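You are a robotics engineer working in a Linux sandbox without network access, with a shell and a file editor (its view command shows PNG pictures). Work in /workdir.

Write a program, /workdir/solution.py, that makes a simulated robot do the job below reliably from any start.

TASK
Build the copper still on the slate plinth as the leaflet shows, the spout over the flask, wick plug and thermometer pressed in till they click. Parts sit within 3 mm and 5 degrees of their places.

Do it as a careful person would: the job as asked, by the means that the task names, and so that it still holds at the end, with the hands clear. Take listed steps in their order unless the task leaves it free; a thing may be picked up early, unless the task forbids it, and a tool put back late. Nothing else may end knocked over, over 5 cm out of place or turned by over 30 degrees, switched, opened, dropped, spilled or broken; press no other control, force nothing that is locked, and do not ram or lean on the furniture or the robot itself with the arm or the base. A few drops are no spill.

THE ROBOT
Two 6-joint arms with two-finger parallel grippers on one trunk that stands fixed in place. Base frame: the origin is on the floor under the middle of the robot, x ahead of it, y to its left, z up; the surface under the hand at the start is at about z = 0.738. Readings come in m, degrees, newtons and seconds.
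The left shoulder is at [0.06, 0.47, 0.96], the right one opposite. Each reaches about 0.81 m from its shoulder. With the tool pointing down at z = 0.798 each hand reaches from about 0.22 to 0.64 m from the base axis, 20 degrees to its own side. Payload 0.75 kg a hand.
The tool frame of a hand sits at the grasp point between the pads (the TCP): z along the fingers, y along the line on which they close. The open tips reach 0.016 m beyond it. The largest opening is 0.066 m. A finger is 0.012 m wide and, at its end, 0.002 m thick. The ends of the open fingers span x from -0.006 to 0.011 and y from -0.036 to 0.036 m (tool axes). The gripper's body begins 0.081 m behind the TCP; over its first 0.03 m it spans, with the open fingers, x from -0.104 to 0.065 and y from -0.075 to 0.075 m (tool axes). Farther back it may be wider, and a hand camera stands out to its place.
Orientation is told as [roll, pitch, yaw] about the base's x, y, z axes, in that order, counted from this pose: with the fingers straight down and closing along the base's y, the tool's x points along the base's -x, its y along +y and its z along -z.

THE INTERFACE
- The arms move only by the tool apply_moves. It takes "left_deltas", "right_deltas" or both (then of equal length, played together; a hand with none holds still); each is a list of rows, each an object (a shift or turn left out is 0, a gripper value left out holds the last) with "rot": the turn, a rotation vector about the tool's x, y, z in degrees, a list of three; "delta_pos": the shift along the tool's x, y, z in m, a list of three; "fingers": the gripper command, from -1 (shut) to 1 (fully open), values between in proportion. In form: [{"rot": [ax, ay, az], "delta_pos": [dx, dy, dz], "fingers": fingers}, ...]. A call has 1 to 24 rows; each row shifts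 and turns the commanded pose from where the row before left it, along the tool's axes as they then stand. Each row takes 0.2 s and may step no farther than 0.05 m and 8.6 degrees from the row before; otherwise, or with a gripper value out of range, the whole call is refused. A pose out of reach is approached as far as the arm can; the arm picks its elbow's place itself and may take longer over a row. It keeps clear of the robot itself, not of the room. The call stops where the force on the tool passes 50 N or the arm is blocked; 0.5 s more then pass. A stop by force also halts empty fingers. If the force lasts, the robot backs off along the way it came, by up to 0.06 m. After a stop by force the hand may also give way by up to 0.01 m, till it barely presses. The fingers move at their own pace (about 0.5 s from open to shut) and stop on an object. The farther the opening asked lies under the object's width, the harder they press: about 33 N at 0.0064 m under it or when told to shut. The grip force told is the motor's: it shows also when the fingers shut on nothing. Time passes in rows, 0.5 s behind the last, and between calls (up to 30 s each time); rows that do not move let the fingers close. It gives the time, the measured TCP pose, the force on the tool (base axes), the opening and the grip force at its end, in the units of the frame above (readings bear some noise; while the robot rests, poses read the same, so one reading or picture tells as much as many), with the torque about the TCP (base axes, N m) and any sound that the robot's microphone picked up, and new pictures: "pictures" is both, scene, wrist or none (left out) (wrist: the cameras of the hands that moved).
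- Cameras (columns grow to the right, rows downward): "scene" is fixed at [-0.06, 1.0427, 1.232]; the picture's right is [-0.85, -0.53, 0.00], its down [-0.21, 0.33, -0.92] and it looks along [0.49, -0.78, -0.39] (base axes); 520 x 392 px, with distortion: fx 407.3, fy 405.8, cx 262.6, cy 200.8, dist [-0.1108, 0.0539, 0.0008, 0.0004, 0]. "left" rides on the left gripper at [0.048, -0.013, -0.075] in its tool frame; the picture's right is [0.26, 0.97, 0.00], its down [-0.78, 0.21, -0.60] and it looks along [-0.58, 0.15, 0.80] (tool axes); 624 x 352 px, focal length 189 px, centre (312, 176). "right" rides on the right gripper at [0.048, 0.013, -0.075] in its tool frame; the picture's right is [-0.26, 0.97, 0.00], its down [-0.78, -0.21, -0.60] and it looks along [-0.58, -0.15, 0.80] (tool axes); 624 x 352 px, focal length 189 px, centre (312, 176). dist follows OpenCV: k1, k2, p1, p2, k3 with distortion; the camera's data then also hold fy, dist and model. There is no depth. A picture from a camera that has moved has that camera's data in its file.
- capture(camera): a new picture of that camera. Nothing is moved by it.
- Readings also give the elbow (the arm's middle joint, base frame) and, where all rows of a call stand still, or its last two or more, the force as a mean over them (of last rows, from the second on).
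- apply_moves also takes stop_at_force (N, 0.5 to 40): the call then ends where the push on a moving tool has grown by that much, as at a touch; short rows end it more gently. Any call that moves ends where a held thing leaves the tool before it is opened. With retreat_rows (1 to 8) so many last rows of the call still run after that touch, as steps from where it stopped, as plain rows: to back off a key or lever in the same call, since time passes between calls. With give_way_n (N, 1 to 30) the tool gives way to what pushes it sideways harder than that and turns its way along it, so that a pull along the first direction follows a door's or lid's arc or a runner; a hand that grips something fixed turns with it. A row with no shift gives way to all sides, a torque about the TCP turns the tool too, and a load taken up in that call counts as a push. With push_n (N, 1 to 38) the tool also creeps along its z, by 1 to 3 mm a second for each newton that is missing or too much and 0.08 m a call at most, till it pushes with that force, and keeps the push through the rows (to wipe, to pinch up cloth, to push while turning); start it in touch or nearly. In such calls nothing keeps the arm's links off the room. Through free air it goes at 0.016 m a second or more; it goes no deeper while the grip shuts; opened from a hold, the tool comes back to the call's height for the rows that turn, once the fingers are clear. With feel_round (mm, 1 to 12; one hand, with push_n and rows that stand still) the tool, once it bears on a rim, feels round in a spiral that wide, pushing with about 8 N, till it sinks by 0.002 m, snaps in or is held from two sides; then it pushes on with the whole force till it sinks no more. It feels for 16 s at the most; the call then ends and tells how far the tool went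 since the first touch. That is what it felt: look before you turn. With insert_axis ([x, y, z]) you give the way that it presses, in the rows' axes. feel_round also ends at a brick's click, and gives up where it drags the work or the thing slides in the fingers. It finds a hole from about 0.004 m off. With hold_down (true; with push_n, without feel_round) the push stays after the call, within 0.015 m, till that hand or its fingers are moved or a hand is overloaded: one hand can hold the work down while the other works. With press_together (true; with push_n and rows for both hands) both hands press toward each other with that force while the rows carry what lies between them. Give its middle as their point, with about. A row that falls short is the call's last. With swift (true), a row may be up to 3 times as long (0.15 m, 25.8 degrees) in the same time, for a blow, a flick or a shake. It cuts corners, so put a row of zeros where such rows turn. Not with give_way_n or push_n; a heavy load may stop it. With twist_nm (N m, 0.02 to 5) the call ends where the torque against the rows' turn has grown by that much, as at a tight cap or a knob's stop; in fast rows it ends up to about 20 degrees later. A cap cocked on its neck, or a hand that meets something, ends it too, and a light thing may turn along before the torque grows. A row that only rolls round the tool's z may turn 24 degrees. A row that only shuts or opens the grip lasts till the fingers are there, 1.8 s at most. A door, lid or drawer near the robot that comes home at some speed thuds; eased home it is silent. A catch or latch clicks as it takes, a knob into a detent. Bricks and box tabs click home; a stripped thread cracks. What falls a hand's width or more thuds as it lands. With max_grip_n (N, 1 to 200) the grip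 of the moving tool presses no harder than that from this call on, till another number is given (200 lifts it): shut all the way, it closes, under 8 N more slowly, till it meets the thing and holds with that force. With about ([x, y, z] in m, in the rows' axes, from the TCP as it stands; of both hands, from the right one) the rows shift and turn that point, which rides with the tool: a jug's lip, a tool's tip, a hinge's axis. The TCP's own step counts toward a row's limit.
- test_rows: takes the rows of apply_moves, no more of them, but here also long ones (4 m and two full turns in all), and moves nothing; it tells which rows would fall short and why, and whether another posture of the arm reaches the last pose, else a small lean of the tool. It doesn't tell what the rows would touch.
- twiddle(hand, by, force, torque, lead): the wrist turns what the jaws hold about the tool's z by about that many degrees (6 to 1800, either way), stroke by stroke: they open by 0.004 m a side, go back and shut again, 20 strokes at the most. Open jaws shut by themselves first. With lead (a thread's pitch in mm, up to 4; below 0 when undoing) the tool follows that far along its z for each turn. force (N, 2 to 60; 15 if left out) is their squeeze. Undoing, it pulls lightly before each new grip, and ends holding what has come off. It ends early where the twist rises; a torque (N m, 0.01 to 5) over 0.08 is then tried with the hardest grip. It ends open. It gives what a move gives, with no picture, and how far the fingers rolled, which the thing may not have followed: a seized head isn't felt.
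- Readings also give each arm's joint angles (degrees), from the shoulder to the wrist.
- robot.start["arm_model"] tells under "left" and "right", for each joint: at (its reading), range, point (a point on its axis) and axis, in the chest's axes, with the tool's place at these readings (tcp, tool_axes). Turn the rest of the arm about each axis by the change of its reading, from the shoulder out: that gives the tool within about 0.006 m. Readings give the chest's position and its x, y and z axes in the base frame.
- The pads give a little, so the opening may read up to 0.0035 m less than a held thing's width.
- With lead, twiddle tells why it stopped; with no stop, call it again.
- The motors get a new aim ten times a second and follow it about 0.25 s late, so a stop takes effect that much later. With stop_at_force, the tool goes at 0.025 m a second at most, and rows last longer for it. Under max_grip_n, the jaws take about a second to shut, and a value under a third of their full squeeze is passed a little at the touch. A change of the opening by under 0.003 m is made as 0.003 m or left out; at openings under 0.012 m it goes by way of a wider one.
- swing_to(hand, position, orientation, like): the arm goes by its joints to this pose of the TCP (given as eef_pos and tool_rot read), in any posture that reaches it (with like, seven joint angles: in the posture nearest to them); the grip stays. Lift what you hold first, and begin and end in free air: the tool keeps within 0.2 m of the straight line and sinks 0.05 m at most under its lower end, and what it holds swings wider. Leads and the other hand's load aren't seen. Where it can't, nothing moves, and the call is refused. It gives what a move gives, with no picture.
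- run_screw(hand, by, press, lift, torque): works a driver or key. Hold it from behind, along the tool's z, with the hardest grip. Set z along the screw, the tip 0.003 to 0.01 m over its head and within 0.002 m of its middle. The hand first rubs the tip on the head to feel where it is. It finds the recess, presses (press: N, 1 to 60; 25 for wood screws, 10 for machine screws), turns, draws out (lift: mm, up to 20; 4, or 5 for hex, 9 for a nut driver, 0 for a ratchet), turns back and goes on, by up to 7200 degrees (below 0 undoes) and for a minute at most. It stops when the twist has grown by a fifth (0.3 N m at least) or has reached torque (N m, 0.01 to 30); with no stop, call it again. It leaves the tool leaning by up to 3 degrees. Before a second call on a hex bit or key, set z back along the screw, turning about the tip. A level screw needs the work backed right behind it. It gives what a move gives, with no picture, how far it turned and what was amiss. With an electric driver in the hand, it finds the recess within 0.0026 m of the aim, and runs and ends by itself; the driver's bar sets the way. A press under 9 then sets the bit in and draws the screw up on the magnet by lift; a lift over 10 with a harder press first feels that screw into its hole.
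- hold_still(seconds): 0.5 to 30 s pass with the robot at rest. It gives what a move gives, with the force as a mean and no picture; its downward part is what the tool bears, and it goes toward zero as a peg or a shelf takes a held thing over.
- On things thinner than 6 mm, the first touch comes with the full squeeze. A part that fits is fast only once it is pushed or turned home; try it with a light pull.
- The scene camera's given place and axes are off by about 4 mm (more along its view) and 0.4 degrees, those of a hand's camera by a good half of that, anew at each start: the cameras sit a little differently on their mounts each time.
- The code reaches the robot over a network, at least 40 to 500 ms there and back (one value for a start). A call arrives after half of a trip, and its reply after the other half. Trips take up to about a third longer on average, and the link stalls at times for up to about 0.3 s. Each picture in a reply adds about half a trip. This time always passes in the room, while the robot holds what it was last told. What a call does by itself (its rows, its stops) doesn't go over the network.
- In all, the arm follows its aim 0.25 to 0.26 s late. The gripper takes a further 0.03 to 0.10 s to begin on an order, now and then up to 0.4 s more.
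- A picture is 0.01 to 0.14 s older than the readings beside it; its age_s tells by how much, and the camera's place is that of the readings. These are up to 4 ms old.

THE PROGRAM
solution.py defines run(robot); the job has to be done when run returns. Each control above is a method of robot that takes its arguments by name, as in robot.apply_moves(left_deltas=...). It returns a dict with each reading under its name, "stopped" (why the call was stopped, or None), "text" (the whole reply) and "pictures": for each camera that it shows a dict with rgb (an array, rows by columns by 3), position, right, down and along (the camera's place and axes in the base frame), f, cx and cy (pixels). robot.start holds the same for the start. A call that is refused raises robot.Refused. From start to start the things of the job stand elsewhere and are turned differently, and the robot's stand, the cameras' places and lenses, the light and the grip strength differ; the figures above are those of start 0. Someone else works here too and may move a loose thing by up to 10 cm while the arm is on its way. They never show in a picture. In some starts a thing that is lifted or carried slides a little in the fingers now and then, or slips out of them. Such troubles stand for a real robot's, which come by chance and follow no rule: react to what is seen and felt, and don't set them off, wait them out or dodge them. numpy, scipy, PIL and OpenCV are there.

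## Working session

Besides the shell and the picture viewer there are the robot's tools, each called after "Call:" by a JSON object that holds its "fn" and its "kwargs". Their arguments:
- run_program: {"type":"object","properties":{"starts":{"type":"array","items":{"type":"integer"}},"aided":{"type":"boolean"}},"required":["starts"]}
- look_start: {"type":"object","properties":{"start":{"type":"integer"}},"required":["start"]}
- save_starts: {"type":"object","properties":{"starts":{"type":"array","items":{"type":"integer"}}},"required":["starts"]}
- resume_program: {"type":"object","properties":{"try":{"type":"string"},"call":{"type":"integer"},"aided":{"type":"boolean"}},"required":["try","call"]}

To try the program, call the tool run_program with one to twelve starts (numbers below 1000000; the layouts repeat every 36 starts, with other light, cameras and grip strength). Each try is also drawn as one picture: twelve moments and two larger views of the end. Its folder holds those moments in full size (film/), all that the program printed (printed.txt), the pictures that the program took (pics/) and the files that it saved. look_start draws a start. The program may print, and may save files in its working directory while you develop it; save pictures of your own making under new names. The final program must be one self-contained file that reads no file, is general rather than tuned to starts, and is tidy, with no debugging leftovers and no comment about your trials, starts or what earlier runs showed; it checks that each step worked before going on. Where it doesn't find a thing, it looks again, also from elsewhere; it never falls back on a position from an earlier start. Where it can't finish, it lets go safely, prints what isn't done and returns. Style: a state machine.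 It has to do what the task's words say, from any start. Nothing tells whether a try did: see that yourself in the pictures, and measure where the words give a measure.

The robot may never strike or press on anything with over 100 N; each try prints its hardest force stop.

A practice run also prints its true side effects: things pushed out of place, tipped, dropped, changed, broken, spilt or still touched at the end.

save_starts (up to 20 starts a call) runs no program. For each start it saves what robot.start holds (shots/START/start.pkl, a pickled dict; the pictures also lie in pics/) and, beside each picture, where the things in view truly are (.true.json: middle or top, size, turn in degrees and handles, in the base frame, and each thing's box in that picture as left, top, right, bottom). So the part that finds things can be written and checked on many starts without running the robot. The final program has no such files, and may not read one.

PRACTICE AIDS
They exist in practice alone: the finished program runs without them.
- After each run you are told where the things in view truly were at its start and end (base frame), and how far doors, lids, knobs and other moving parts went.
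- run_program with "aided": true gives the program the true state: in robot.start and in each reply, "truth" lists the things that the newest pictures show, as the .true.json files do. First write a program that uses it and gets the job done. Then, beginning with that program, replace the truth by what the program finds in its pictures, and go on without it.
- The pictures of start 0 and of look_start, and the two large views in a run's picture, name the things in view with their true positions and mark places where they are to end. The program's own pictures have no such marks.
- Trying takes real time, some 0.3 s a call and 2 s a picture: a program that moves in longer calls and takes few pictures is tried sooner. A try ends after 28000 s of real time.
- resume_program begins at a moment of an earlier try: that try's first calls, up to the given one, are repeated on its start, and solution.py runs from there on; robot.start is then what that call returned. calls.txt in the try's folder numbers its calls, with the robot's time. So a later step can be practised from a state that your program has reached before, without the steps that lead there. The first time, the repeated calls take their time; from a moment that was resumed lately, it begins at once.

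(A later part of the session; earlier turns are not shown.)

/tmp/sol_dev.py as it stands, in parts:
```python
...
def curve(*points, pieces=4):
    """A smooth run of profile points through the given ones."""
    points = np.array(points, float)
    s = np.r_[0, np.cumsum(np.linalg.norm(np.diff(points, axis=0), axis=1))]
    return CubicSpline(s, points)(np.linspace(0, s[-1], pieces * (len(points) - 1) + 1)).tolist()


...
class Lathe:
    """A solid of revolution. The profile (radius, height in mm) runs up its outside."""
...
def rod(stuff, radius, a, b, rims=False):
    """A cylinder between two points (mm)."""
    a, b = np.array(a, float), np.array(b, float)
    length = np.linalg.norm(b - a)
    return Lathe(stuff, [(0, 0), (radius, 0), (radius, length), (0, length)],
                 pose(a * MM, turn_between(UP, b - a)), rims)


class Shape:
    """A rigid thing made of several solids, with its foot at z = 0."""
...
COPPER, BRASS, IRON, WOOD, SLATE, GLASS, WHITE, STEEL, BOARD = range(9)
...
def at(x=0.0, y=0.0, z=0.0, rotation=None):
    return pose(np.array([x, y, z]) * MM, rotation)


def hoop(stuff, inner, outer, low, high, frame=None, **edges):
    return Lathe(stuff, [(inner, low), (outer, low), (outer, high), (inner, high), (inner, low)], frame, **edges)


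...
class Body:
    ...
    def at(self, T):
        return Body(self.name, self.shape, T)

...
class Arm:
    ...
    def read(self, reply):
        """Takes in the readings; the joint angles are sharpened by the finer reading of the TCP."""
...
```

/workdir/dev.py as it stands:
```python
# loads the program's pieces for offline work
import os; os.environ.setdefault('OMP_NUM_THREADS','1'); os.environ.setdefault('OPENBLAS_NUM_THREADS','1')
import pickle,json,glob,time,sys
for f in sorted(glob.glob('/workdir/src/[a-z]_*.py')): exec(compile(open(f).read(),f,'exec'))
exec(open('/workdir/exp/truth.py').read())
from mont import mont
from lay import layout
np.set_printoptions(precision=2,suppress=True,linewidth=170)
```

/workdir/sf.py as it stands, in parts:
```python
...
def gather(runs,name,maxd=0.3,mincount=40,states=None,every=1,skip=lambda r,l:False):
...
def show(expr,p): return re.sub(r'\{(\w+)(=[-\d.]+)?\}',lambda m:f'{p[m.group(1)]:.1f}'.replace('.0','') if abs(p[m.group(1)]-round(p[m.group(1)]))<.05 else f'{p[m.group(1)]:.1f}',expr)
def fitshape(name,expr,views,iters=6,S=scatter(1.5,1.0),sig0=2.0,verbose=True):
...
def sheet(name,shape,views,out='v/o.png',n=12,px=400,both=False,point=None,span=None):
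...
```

```bash
cd /workdir; cat sf.py s1.py ov.py ed.py; ls runs
```

```text
# parametric shape fitting over logged looks
from ov import *
import re
def gather(runs,name,maxd=0.3,mincount=40,states=None,every=1,skip=lambda r,l:False):
    out=[]
    for r in runs:
      for f in sorted(glob.glob(f'runs/{r}*/looks.pkl')):
        last={}
        for l in pickle.load(open(f,'rb')):
            if name not in l['bodies'] or (states and l['state'] not in states) or skip(f,l): continue
            T=l['bodies'][name]; rel=inv(l['camera'])@T; mid=apply(rel,SHAPES[name].middle)
            if np.linalg.norm(mid)>maxd or mid[2]<0.02 and name!='plinth': continue
            if any(np.linalg.norm(rel[:3,3]-o[:3,3])<.008 and angle_between(rel[:3,2],o[:3,2])<4 for o in last.get(l['hand'],[])): continue
            v=mkview(l); bs=[b for b in bodies(l) if b.name!=name]
            if len(Edges(v,Body(name,SHAPES[name],T),bs))<mincount: continue
            last.setdefault(l['hand'],[]).append(rel)
            out.append([v,T.copy(),bs,T.copy(),(f.split('/')[1][:3],l['n'])])
    return out[::every]
def parse(expr):
    """numbers written as [name=value] are free; a later [name] repeats it"""
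    p={k:float(v) for k,v in re.findall(r'\{(\w+)=([-\d.]+)\}',expr)}
    code=re.sub(r'\{(\w+)(=[-\d.]+)?\}',r'p["\1"]',expr)
    return p,(lambda p: eval(code,globals()|{'p':p}))
def show(expr,p): return re.sub(r'\{(\w+)(=[-\d.]+)?\}',lambda m:f'{p[m.group(1)]:.1f}'.replace('.0','') if abs(p[m.group(1)]-round(p[m.group(1)]))<.05 else f'{p[m.group(1)]:.1f}',expr)
def fitshape(name,expr,views,iters=6,S=scatter(1.5,1.0),sig0=2.0,verbose=True):
    p,fn=parse(expr); keys=list(p); p0=np.array([p[k] for k in keys]); x=p0.copy(); prior=np.linalg.inv(S)
    for it in range(iters):
        p=dict(zip(keys,x)); shape=fn(p); ds=[fn(p|{k:p[k]+.3}) for k in keys]
        H=np.eye(len(x))/sig0**2; g=-(x-p0)/sig0**2; sup=[]; sigma=[1.4,1.1,.9,.7][min(it,3)]
        for w in views:
            v,T,bs,T0,_=w
            m=fit(v,Body(name,shape,T0),S,bs)
            if m is None or m.support<.25: continue
            w[1]=m.body.T; e=Edges(v,m.body,bs)
            if len(e)<20: continue
            sup.append(m.support); B=inv(m.body.T); eye=apply(B,v.camera[:3,3]); P=apply(B,e.points); A=e.across@m.body.T[:3,:3]
            Jp=np.zeros((len(e),len(x)))
            for k,d in enumerate(ds):
                q,a,_=d.outline(eye); dist,i=cKDTree(np.c_[q,a*.001]).query(np.c_[P,A*.001])
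                Jp[:,k]=np.clip(((q[i]-P)*(A+a[i])/2).sum(1)/.3,-1.5e-3,1.5e-3)*e.gain*(dist<.002)
            J=e.jacobian(m.body.middle); off,wt=e.peaks(v,3.5); wt=wt*np.exp(-.5*(off/sigma)**2); wt/=(wt.sum(1,keepdims=True)+.15)*3*sigma**2
            W=wt.sum(1); r=(wt*off).sum(1)
            Hpp=J.T@(J*W[:,None])+prior; Hpx=J.T@(Jp*W[:,None]); gp=J.T@r-prior@m.step
            H+=Jp.T@(Jp*W[:,None])-Hpx.T@np.linalg.solve(Hpp,Hpx); g+=Jp.T@r-Hpx.T@np.linalg.solve(Hpp,gp)
        x=x+np.clip(1.4*np.linalg.solve(H,g),-1,1)
        if verbose and it in(0,iters-1): print(name,it,len(sup),'support %.3f'%np.mean(sup))
    sd=np.sqrt(np.diag(np.linalg.inv(H))); p=dict(zip(keys,x))
    print('  ',' '.join(f'{k}={a:.2f}({s:.2f})' for k,a,s in zip(keys,x,sd)))
    return fn(p),p
def sheet(name,shape,views,out='v/o.png',n=12,px=400,both=False,point=None,span=None):
    ims=[]
    for v,T,bs,_,tag in [views[i] for i in np.linspace(0,len(views)-1,min(n,len(views))).astype(int)]:
        b=Body(name,shape,T); c=b.middle if point is None else apply(T,point); d=max(apply(inv(v.camera),c)[2],.03)
        half=int(np.clip(v.f*(span or shape.radius)/d*1.15,14,170)); k=px/(2*half)
        for dots in ([False,True] if both else [True]):
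            im=crop(v,c,half,k,[],dots=False)[::-1,::-1].copy()
            if dots:
                e=Edges(v,b,bs,cell=1.6); x,y=np.round(v.pixels(apply(inv(v.camera),c))).astype(int)
                for (a,cc),q in zip((e.uv-[x-half,y-half]+.5)*k-.5,e.support(v)): cv2.circle(im,(int(round(a)),int(round(cc))),1,(255,255,0) if q>.4 else (255,0,255),-1)
            ims.append(label(im[::-1,::-1].copy(),tag))
    mont(ims,1600//px,out)
from sf import *
V=gather(['013'],'holder',.3,60); print(len(V))
for x3 in (-45,-42):
  ex='''Shape(Block(BOARD,(-100,-50,{z0=1}),(100,50,8)),*[hoop(BOARD,5,10,8,top,at(x,y)) for x,y,top in ((-60,{y1=25},{t1=67}),(60,{y1},{t2=22}))],*[hoop(BOARD,ri,ro,8,top,at(x,y)) for x,y,ri,ro,top in (({x3=%d},{y3=-28},{i3=6},{o3=11},{t3=16}),({x4=37},{y3},{i4=4},{o4=9},{t4=22}))])'''%x3
  s,p=fitshape('holder',ex,V,8,sig0=5,S=scatter(2.5,1))
V=gather(['013'],'pillar',.25,60); print(len(V))
ex='''Shape(Lathe(WOOD,[(0,0),({r0=24},0),({r0},{z0=8.9}),({r1=13.8},{z1=19.9}),({r1},{z2=60.6}),(26,{z3=70.4}),(26,82),({r2=20.8},82),({r2},{z4=74.5}),(0,{z4})]))'''
s,p=fitshape('pillar',ex,V,8)
from dev import *
def mkview(l):
    v=View(l['pic'],l['camera']); c=np.unpackbits(l['clear'])[:v.rgb.shape[0]*v.rgb.shape[1]].reshape(v.rgb.shape[:2])
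    v.clear=np.minimum(cv2.distanceTransform(c,cv2.DIST_L2,3),99); v.ridges*= (v.clear>3)[...,None]
    return v
def bodies(l): return [Body(n,SHAPES[n],T) for n,T in l['bodies'].items()]
def crop(v,point,half=50,k=5,bs=(),gamma=.7,dots=True):
    uv=v.pixels(apply(inv(v.camera),point)); x,y=np.round(uv).astype(int)
    pad=cv2.copyMakeBorder(v.rgb,400,400,400,400,cv2.BORDER_CONSTANT)
    x=int(np.clip(x,-300,900)); y=int(np.clip(y,-300,650))
    im=pad[y+400-half:y+400+half,x+400-half:x+400+half]
    im=cv2.resize((255*(im[:,:,::-1]/255.)**gamma).astype(np.uint8),None,fx=k,fy=k,interpolation=cv2.INTER_CUBIC)
    if dots:
      for b in bs:
        e=Edges(v,b,[o for o in bs if o is not b]); s=e.support(v)
        for (a,c),q in zip((e.uv-[x-half,y-half]+.5)*k-.5,s): cv2.circle(im,(int(round(a)),int(round(c))),1 if k>3 else 0,(255,255,0) if q>.4 else (255,0,255),-1)
    return im[::-1,::-1].copy()
def label(im,t):
    cv2.putText(im,str(t),(3,14),0,.5,(0,255,255)); return im
if __name__=='__main__':
    run,name,half,k=sys.argv[1],sys.argv[2],int(sys.argv[3]),int(sys.argv[4]); ns=[int(a) for a in sys.argv[5:] if a.isdigit()]
    L=pickle.load(open(glob.glob(f'runs/{run}*/looks.pkl')[0],'rb')); ims=[]
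    for l in L:
        if l['n'] in ns:
            v=mkview(l); bs=bodies(l); p=[b for b in bs if b.name==name][0].middle
            if 'both' in sys.argv: ims.append(label(crop(v,p,half,k,bs,dots=False),l['n']))
            ims.append(label(crop(v,p,half,k,bs,dots='raw' not in sys.argv),l['n']))
    mont(ims,max(1,1600//(2*half*k)),'v/o.png')
def sub(f,a,b):
    f=f if '/' in f else [g for g in __import__('glob').glob('/workdir/src/*.py') if g.split('/')[-1].startswith(f)][0]
    s=open(f).read(); assert s.count(a)==1,(f,a,s.count(a)); open(f,'w').write(s.replace(a,b))
def between(f,a,b,new):
    f=f if '/' in f else [g for g in __import__('glob').glob('/workdir/src/*.py') if g.split('/')[-1].startswith(f)][0]
    s=open(f).read(); assert s.count(a)==1,(f,a,s.count(a)); i=s.index(a); j=s.index(b,i+1) if b else len(s); open(f,'w').write(s[:i]+new+s[j:])
003_start2
004_start4
005_start4
007_start7
008_start27
009_start30
010_start30
011_start30
012_start30
013_start18
014_start18
014_start9
015_start1
015_start2
015_start3
015_start4
```

```bash
cd /workdir && cat > s2.py <<'EOF'
from sf import *
import sys
R=['013','014']
EX={
'stove':'''Shape(hoop(IRON,{i0=27.6},{o0=29.5},0,{z1=9.8}), hoop(IRON,{i1=27.5},30,{z2=44.8},58), hoop(IRON,27.7,29.4,{z1},{z2},rims=False,limbs=False))''',
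'boiler':'''Shape(Lathe(COPPER,[(0,0),({r0=24.1},0),({r0},{z0=4.7}),*curve(({r1=30.2},{z0}),({r2=39.9},19),(42,{z3=33.5}),({r4=36.6},50),({r5=26.2},{z5=60.4}),pieces=3),({r5},80),({r6=24.7},80),({r6},{z7=60}),({r7=19.4},{z7}),({r7},10),(0,10)]))''',
'sieve':'''Shape(Lathe(BRASS,[(0,0),(22.5,0),(22.5,{z0=2.7}),({r1=2.8},{z0}),({r1},{z1=22.8}),({r2=6.1},{z1}),({r2},35),(0,35)]),spacing=2)''',
'column':'''Shape(Lathe(COPPER,[({r0=20.3},0),({r1=22.7},0),({r1},{z1=9.6}),(26,{z1}),(26,50),({r2=24.2},50),({r2},{z2=11.2}),({r0},{z2}),({r0},0)]))''',
'dome':'''Shape(Lathe(COPPER,[(0,0),({r0=23.2},0),({r0},{z0=8.2}),*curve(({r1=25.4},{z0}),(30,{z2=22.4}),({r3=25.4},36),({r4=13},45),({r5=9.2},{z5=50.8}),pieces=3),({r5},64),({r6=5},64),({r6},50),(0,50)]))''',
'cooler':'''Shape(Lathe(COPPER,[(0,0),({r0=19},0),({r0},{z0=9}),({r1=29.6},{z0}),({r1},{z1=79.9}),({r2=30.5},81.4),({r2},83),({r3=27.9},83),({r3},10.5),(0,10.5)]),rod(BRASS,{t=2.5},({r1},0,{s0=20.6}),({x1=70.3},0,{s1=17.9})),rod(BRASS,{t},({x1},0,{s1}),({x2=72.4},0,{s2=6.3})))''',
'coil':'''Shape(hoop(COPPER,{i0=21.5},{o0=25.6},0,{z0=60.1}),Lathe(BRASS,[(0,{z1=77.6}),({r1=9.1},{z1}),({r1},94),({r2=5.5},94),({r2},80),(0,80)]))''',
'thermometer':'''Shape(Lathe(STEEL,[(0,0),({r0=3.4},0),({r0},{z0=13.9}),(16,{z0}),(16,{z1=27}),(0,{z1})]),spacing=2)''',
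'wick':'''Shape(Lathe(BRASS,[(0,0),({r0=4.9},0),({r1=5.8},1.5),({r1},{z0=8.2}),({r2=9.5},{z0}),({r2},{z1=17.6}),(0,{z1})]),Lathe(WHITE,[(0,{z1}),({r3=3},{z1}),({r3},26),(0,26)]),spacing=1.5)''',
}
for name in sys.argv[1:]:
    V=gather(R,name,.2,45); V=V[::1+len(V)//40]; print(name,len(V))
    s,p=fitshape(name,EX[name],V,6)
    print(show(EX[name],p))
    sheet(name,s,V,f'v/s_{name}.png',n=6,both=True)
EOF
(OMP_NUM_THREADS=1 python s2.py stove boiler sieve column dome > o1.txt 2>&1 &) ; OMP_NUM_THREADS=1 timeout 550 python s2.py wick cooler coil thermometer > o2.txt 2>&1; sleep 20; cat o1.txt o2.txt; python - <<'EOF'
import json,glob
t=json.load(open(glob.glob('/workdir/shots/18/pics/*left*.true.json')[0]))['things']+json.load(open(glob.glob('/workdir/shots/18/pics/*right*.true.json')[0]))['things']+json.load(open(glob.glob('/workdir/shots/18/pics/*scene*.true.json')[0]))['things']
for n,s in sorted({(a['name'],tuple(a['size'])) for a in t}): print(n,s)
EOF
```

```text
stove 12
stove 0 11 support 0.512
stove 5 12 support 0.553
   i0=27.41(0.12) o0=30.16(0.08) z1=10.87(0.13) i1=27.01(0.04) z2=44.75(0.07)
Shape(hoop(IRON,27.4,30.2,0,10.9), hoop(IRON,27,30,44.8,58), hoop(IRON,27.7,29.4,10.9,44.8,rims=False,limbs=False))
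boiler 6
boiler 0 6 support 0.553
boiler 5 6 support 0.609
   r0=24.10(2.00) z0=4.73(1.95) r1=30.24(1.98) r2=41.20(0.24) z3=34.26(0.95) r4=36.69(0.24) r5=26.45(0.11) z5=60.78(0.25) r6=24.56(0.10) z7=59.37(0.17) r7=19.16(0.10)
Shape(Lathe(COPPER,[(0,0),(24.1,0),(24.1,4.7),*curve((30.2,4.7),(41.2,19),(42,34.3),(36.7,50),(26.4,60.8),pieces=3),(26.4,80),(24.6,80),(24.6,59.4),(19.2,59.4),(19.2,10),(0,10)]))
sieve 8
sieve 0 8 support 0.564
sieve 5 8 support 0.588
   z0=1.68(0.28) r1=2.44(0.11) z1=23.63(0.42) r2=5.93(0.08)
Shape(Lathe(BRASS,[(0,0),(22.5,0),(22.5,1.7),(2.4,1.7),(2.4,23.6),(5.9,23.6),(5.9,35),(0,35)]),spacing=2)
column 16
column 0 16 support 0.588
column 5 16 support 0.606
   r0=20.37(0.05) r1=22.63(0.11) z1=9.53(0.14) r2=23.92(0.03) z2=10.94(0.14)
Shape(Lathe(COPPER,[(20.4,0),(22.6,0),(22.6,9.5),(26,9.5),(26,50),(23.9,50),(23.9,10.9),(20.4,10.9),(20.4,0)]))
dome 17
dome 0 17 support 0.632
dome 5 17 support 0.664
   r0=22.88(0.23) z0=9.80(0.42) r1=26.52(0.27) z2=23.82(0.84) r3=25.33(0.11) r4=15.11(0.21) r5=9.03(0.04) z5=50.12(0.10) r6=5.68(0.05)
Shape(Lathe(COPPER,[(0,0),(22.9,0),(22.9,9.8),*curve((26.5,9.8),(30,23.8),(25.3,36),(15.1,45),(9,50.1),pieces=3),(9,64),(5.7,64),(5.7,50),(0,50)]))
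wick 17
wick 0 16 support 0.496
wick 5 16 support 0.518
   r0=4.19(0.19) r1=5.43(0.12) z0=8.40(0.13) r2=9.57(0.06) z1=17.56(0.12) r3=3.16(0.06)
Shape(Lathe(BRASS,[(0,0),(4.2,0),(5.4,1.5),(5.4,8.4),(9.6,8.4),(9.6,17.6),(0,17.6)]),Lathe(WHITE,[(0,17.6),(3.2,17.6),(3.2,26),(0,26)]),spacing=1.5)
cooler 10
cooler 0 10 support 0.614
cooler 5 10 support 0.614
   r0=19.00(2.00) z0=9.00(0.57) r1=29.56(0.06) z1=78.65(0.33) r2=30.69(0.11) r3=28.50(0.10) t=1.84(0.10) s0=21.63(0.71) x1=72.09(0.66) s1=18.21(1.26) x2=73.90(0.68) s2=6.54(1.98)
Shape(Lathe(COPPER,[(0,0),(19,0),(19,9),(29.6,9),(29.6,78.7),(30.7,81.4),(30.7,83),(28.5,83),(28.5,10.5),(0,10.5)]),rod(BRASS,1.8,(29.6,0,21.6),(72.1,0,18.2)),rod(BRASS,1.8,(72.1,0,18.2),(73.9,0,6.5)))
coil 26
coil 0 25 support 0.575
coil 5 25 support 0.625
   i0=22.02(0.05) o0=26.01(0.05) z0=55.82(0.09) z1=73.76(0.12) r1=8.87(0.04) r2=5.67(0.06)
Shape(hoop(COPPER,22,26,0,55.8),Lathe(BRASS,[(0,73.8),(8.9,73.8),(8.9,94),(5.7,94),(5.7,80),(0,80)]))
thermometer 8
thermometer 0 8 support 0.542
thermometer 5 8 support 0.663
   r0=2.90(0.54) z0=15.78(0.57) z1=25.81(0.53)
Shape(Lathe(STEEL,[(0,0),(2.9,0),(2.9,15.8),(16,15.8),(16,25.8),(0,25.8)]),spacing=2)
black stove ring (0.06, 0.06, 0.058)
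brass burner (0.042, 0.042, 0.028)
brass sieve (0.045, 0.045, 0.035)
cooling coil (0.053, 0.053, 0.094)
copper boiler (0.084, 0.084, 0.08)
copper column (0.052, 0.052, 0.05)
copper cooler (0.106, 0.061, 0.083)
knurled spindle (0.026, 0.026, 0.085)
leaflet (0.42, 0.193, 0.265)
onion dome (0.06, 0.06, 0.064)
receiving flask (0.042, 0.042, 0.062)
round thermometer (0.032, 0.032, 0.027)
slate plinth (0.3, 0.12, 0.027)
swan neck pipe (0.137, 0.018, 0.082)
wick plug (0.019, 0.019, 0.026)
wooden pillar (0.052, 0.052, 0.082)
```

```bash
cd /workdir && python - <<'EOF'
import cv2,numpy as np
ims=[cv2.imread(f'v/s_{n}.png') for n in ('stove','coil','wick','thermometer')]
print([i.shape for i in ims])
cv2.imwrite('v/o.png',np.vstack([cv2.resize(i,None,fx=.8,fy=.8) for i in ims[:2]]))
cv2.imwrite('v/o2.png',np.vstack([cv2.resize(i,None,fx=.8,fy=.8) for i in ims[2:]]))
EOF
```

```text
[(1200, 1600, 3), (1200, 1600, 3), (1200, 1600, 3), (1200, 1600, 3)]
```

View /workdir/v/o.png

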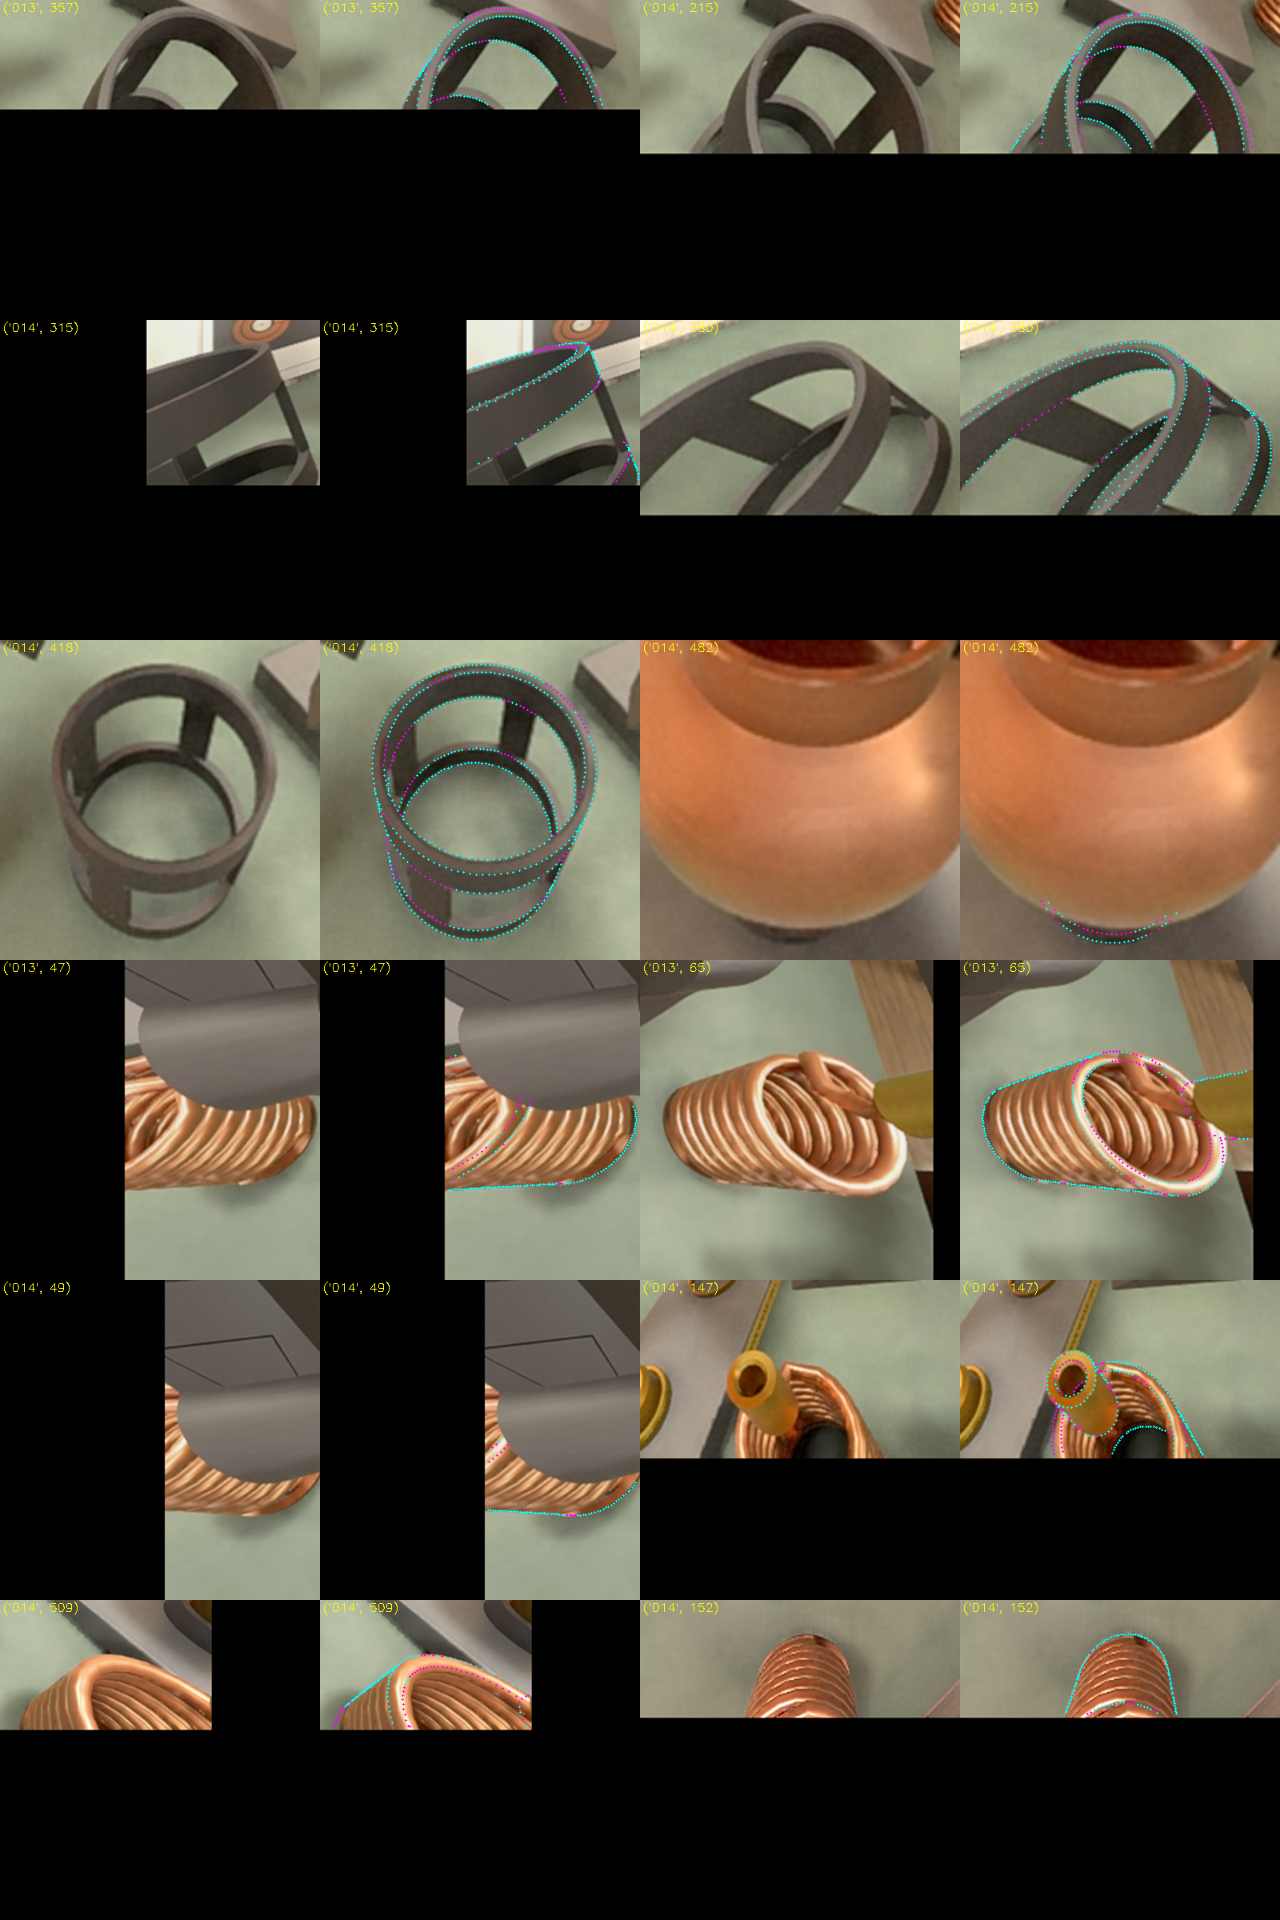

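View /workdir/v/o2.png

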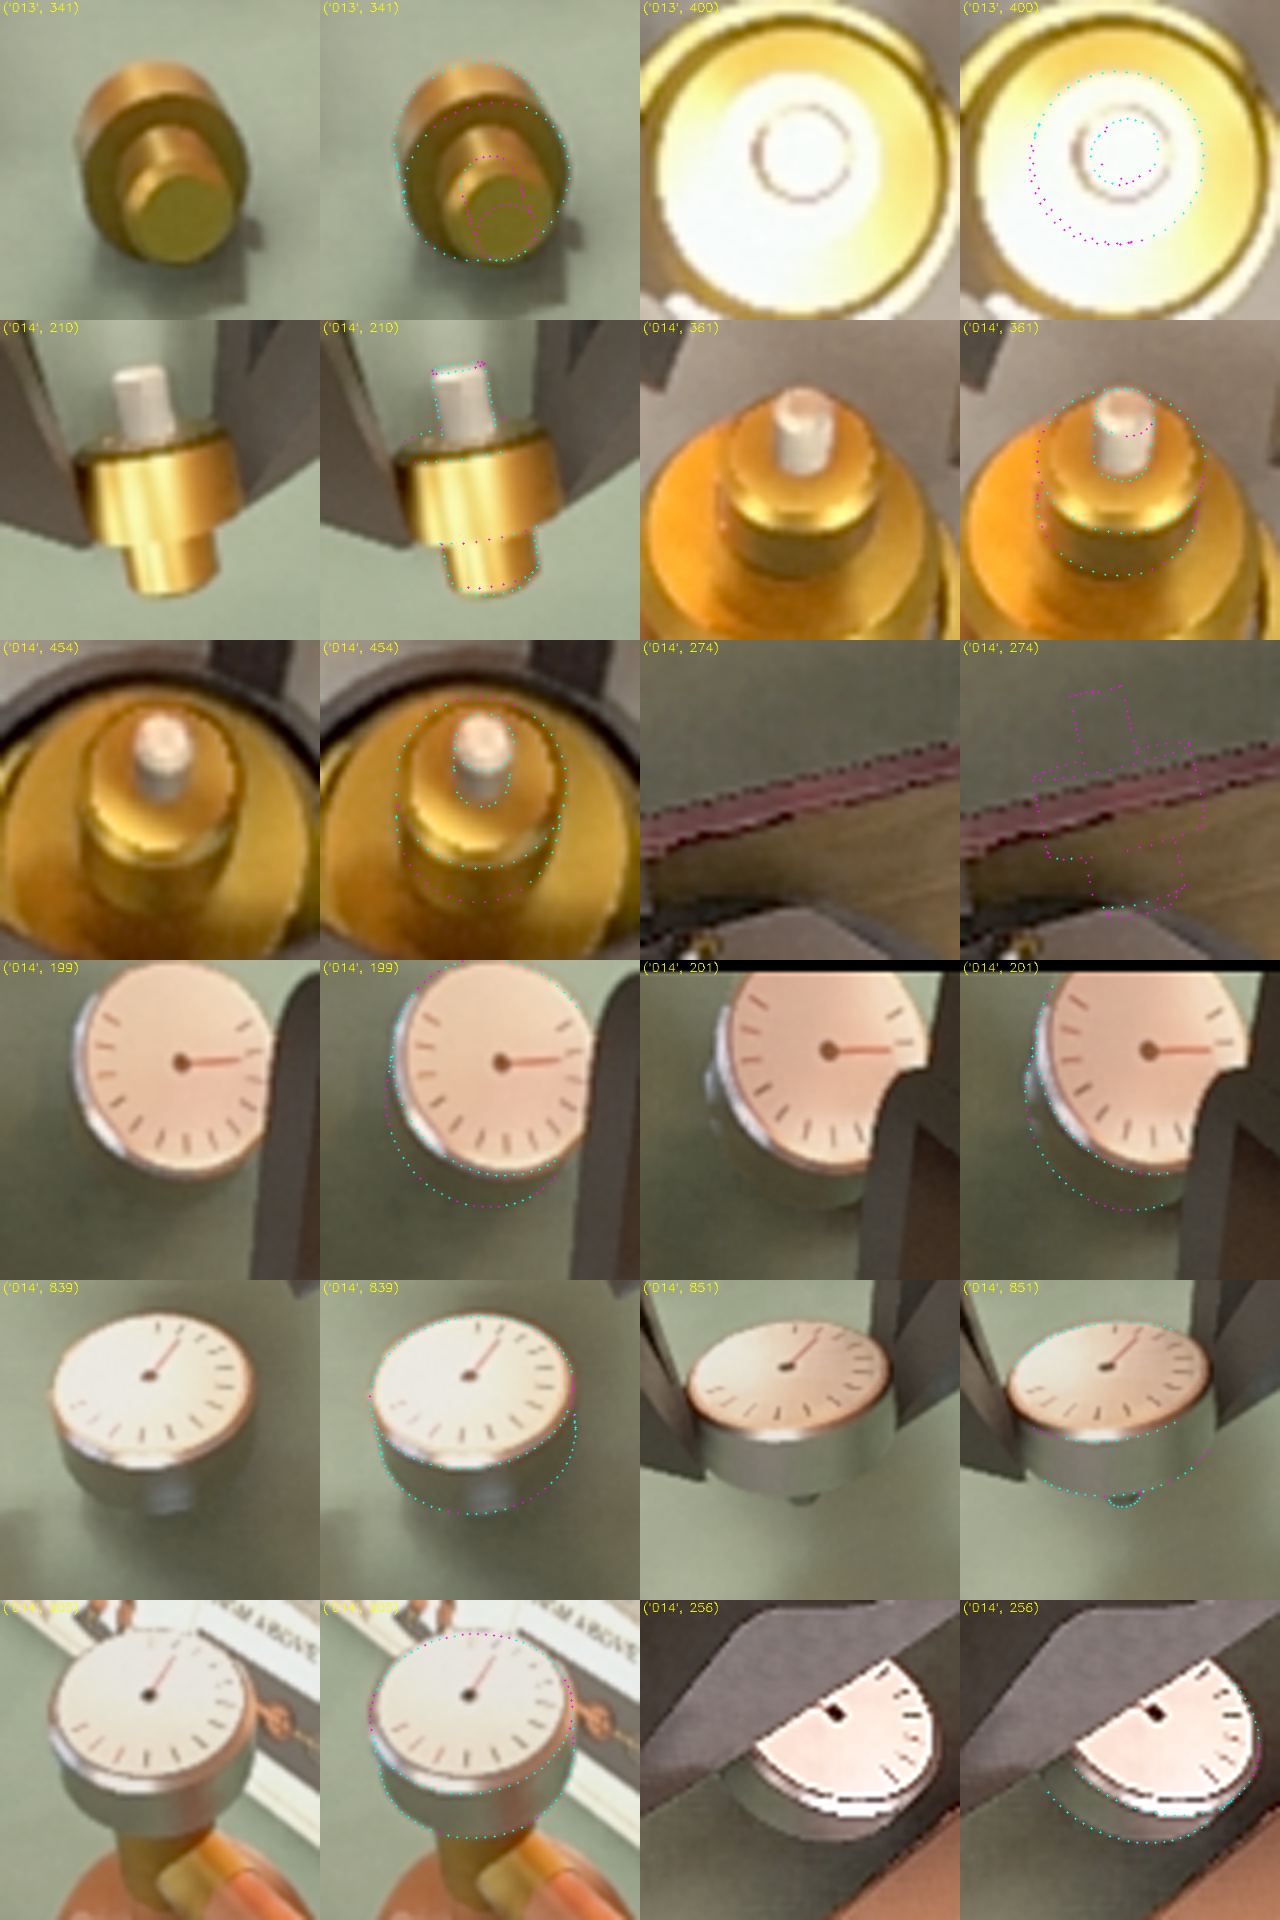

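```bash
cd /workdir && python - <<'EOF'
import re
s=open('s2.py').read()
s=s.replace("\n}\n","""
'wick':'''Shape(Lathe(BRASS,[(0,0),({r0=4.3},0),({r1=5.4},1.2),({r1},{z0=8.3}),({r2=9.5},{z0}),({r2},{z1=16.5}),({r4=8},{z2=18}),(0,{z2})]),Lathe(WHITE,[(0,{z2}),({r3=2.8},{z2}),({r3},{z3=26}),(0,{z3})]),spacing=1.5)''',
'thermometer':'''Shape(Lathe(STEEL,[(0,0),({r0=3},0),({r0},{z0=15}),(16,{z0}),(16,{z1=24.5}),({r1=15},{z2=25.8}),(0,{z2})]),spacing=2)''',
'pipe':'''Shape(Lathe(BRASS,[(0,{z0=42}),({r0=4},{z0}),({r0},{z1=54}),({r1=9},{z1}),({r1},82),({r2=3.9},82),({r2},68),(0,68)]),rod(BRASS,{t0=6.3},(8,0,{h0=62.2}),({x0=16.8},0,{h0})),rod(COPPER,{t=5.8},({x0},0,{h0}),({x1=49.7},0,{h1=66.1})),rod(COPPER,{t},({x1},0,{h1}),({x2=106.8},0,{h2=50.4})),rod(COPPER,{t},({x2},0,{h2}),({x3=118.4},0,{h3=20.2})),Lathe(BRASS,[(0,0),({r3=4},0),({r3},{z4=11.5}),({r4=7.1},{z4}),({r4},{h3}),(0,{h3})],at({sp=120})))''',
}
""").replace("n=6,both=True","n=8,px=330").replace("gather(R,name,.2,45)","gather(R,name,.2 if name!='pipe' else .3,45,skip=lambda f,l: name=='wick' and ('013' in f or 'start9' in f and l['n']>250))")
open('s2.py','w').write(s)
EOF
(OMP_NUM_THREADS=1 python s2.py pipe > o1.txt 2>&1 &) ; OMP_NUM_THREADS=1 timeout 550 python s2.py wick thermometer > o2.txt 2>&1; sleep 45; cat o1.txt o2.txt
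```

```text
pipe 22
pipe 0 21 support 0.640
pipe 5 22 support 0.644
   z0=43.07(1.37) r0=3.07(0.74) z1=53.97(0.21) r1=8.81(0.04) r2=4.27(0.06) t0=6.41(0.09) h0=61.72(0.23) x0=16.27(1.41) t=5.82(0.02) x1=49.20(0.34) h1=66.09(0.22) x2=111.09(0.52) h2=49.16(0.46) x3=117.39(0.51) h3=18.49(0.59) r3=4.00(2.00) z4=10.33(0.60) r4=6.91(0.11) sp=119.91(0.42)
Shape(Lathe(BRASS,[(0,43.1),(3.1,43.1),(3.1,54),(8.8,54),(8.8,82),(4.3,82),(4.3,68),(0,68)]),rod(BRASS,6.4,(8,0,61.7),(16.3,0,61.7)),rod(COPPER,5.8,(16.3,0,61.7),(49.2,0,66.1)),rod(COPPER,5.8,(49.2,0,66.1),(111.1,0,49.2)),rod(COPPER,5.8,(111.1,0,49.2),(117.4,0,18.5)),Lathe(BRASS,[(0,0),(4,0),(4,10.3),(6.9,10.3),(6.9,18.5),(0,18.5)],at(119.9)))
wick 11
wick 0 11 support 0.454
wick 5 11 support 0.538
   r0=3.62(0.38) r1=5.36(0.14) z0=8.57(0.18) r2=9.63(0.07) z1=17.79(0.19) r4=7.93(0.10) z2=18.83(0.20) r3=3.15(0.07) z3=26.30(0.22)
Shape(Lathe(BRASS,[(0,0),(3.6,0),(5.4,1.2),(5.4,8.6),(9.6,8.6),(9.6,17.8),(7.9,18.8),(0,18.8)]),Lathe(WHITE,[(0,18.8),(3.1,18.8),(3.1,26.3),(0,26.3)]),spacing=1.5)
thermometer 8
thermometer 0 8 support 0.607
thermometer 5 8 support 0.644
   r0=2.78(0.47) z0=15.34(0.49) z1=25.00(0.35) r1=15.09(0.09) z2=26.95(0.43)
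Shape(Lathe(STEEL,[(0,0),(2.8,0),(2.8,15.3),(16,15.3),(16,25),(15.1,27),(0,27)]),spacing=2)
```

```bash
cd /workdir && cat > s3.py <<'EOF'
from sf import *
R=['014']
EX={
'boiler':'''Shape(Lathe(COPPER,[(0,0),({r0=25},0),({r0},{z0=8}),*curve(({r1=31},{z0}),({r2=40.5},19),(42,{z3=34}),({r4=36.7},50),(26.3,{z5=60.6}),pieces=3),(26.3,80),(24.5,80),(24.5,59.6),(19.2,59.6),(19.2,10),(0,10)]))''',
'cooler':'''Shape(Lathe(COPPER,[(0,0),({r0=19},0),({r0},{z0=8}),({r1=29.6},{z0}),({r1},{z1=79.2}),({r2=30.6},81),({r2},83),({r3=28.3},83),({r3},10.5),(0,10.5)]),rod(BRASS,{t=2.2},({r1},0,{s0=21}),({x1=71.5},0,{s1=18})),rod(BRASS,{t},({x1},0,{s1}),({x2=73.4},0,{s2=6.5})))''',
}
for name in sys.argv[1:]:
    V=gather(R,name,.45,45,states=('align','insert','check','carry','lift')); V=[v for v in V if np.linalg.norm(v[0].camera[:3,3]-v[1][:3,3])<.45 and v[0].camera[2,3]-v[1][2,3]<.6*np.linalg.norm(v[0].camera[:3,3]-v[1][:3,3])];print(name,len(V))
    s,p=fitshape(name,EX[name],V,6)
    print(show(EX[name],p))
    sheet(name,s,V,f'v/s_{name}.png',n=5,px=320,both=True)
EOF
(OMP_NUM_THREADS=1 python s3.py cooler > o1.txt 2>&1 &) ; OMP_NUM_THREADS=1 timeout 550 python s3.py boiler > o2.txt 2>&1; sleep 15; cat o1.txt o2.txt;  python - <<'EOF'
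import cv2,numpy as np
ims=[cv2.imread(f'/workdir/v/s_{n}.png') for n in ('boiler','cooler')]
cv2.imwrite('/workdir/v/o.png',np.vstack([cv2.resize(i,None,fx=.8,fy=.8) for i in ims]))
EOF
```

```text
cooler 4
cooler 0 4 support 0.728
cooler 5 4 support 0.733
   r0=18.53(0.93) z0=8.43(0.57) r1=29.48(0.20) z1=79.20(2.00) r2=30.60(2.00) r3=28.30(2.00) t=2.20(0.21) s0=20.68(0.89) x1=71.51(2.00) s1=18.18(1.35) x2=73.40(2.00) s2=6.50(2.00)
Shape(Lathe(COPPER,[(0,0),(18.5,0),(18.5,8.4),(29.5,8.4),(29.5,79.2),(30.6,81),(30.6,83),(28.3,83),(28.3,10.5),(0,10.5)]),rod(BRASS,2.2,(29.5,0,20.7),(71.5,0,18.2)),rod(BRASS,2.2,(71.5,0,18.2),(73.4,0,6.5)))
boiler 8
boiler 0 8 support 0.576
boiler 5 8 support 0.642
   r0=25.38(0.35) z0=7.13(0.41) r1=32.08(0.56) r2=40.16(0.19) z3=31.43(1.48) r4=35.88(0.25) z5=60.15(0.26)
Shape(Lathe(COPPER,[(0,0),(25.4,0),(25.4,7.1),*curve((32.1,7.1),(40.2,19),(42,31.4),(35.9,50),(26.3,60.1),pieces=3),(26.3,80),(24.5,80),(24.5,59.6),(19.2,59.6),(19.2,10),(0,10)]))
```

View /workdir/v/o.png

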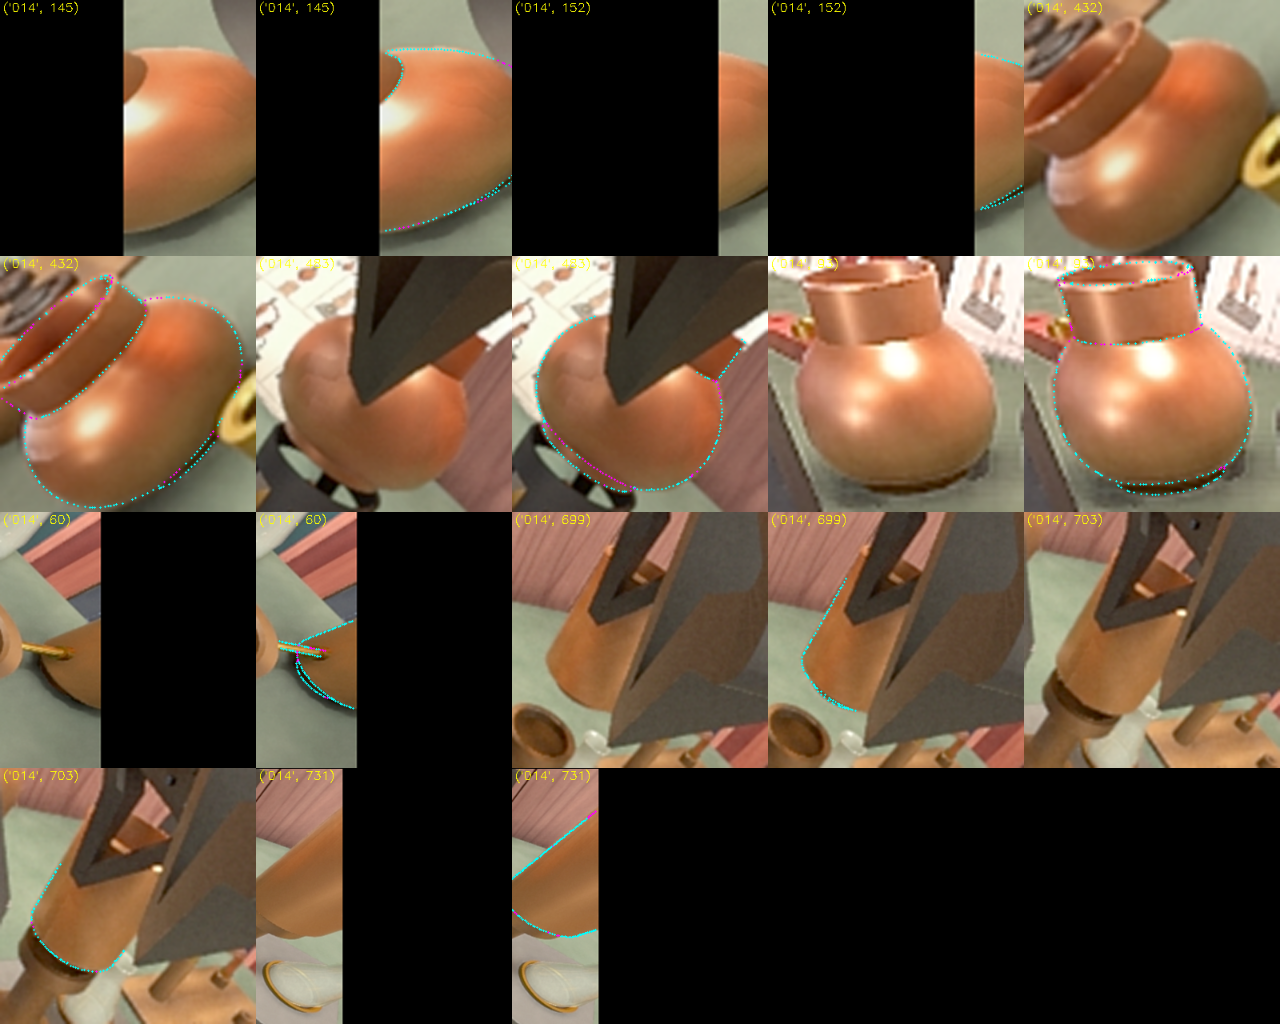

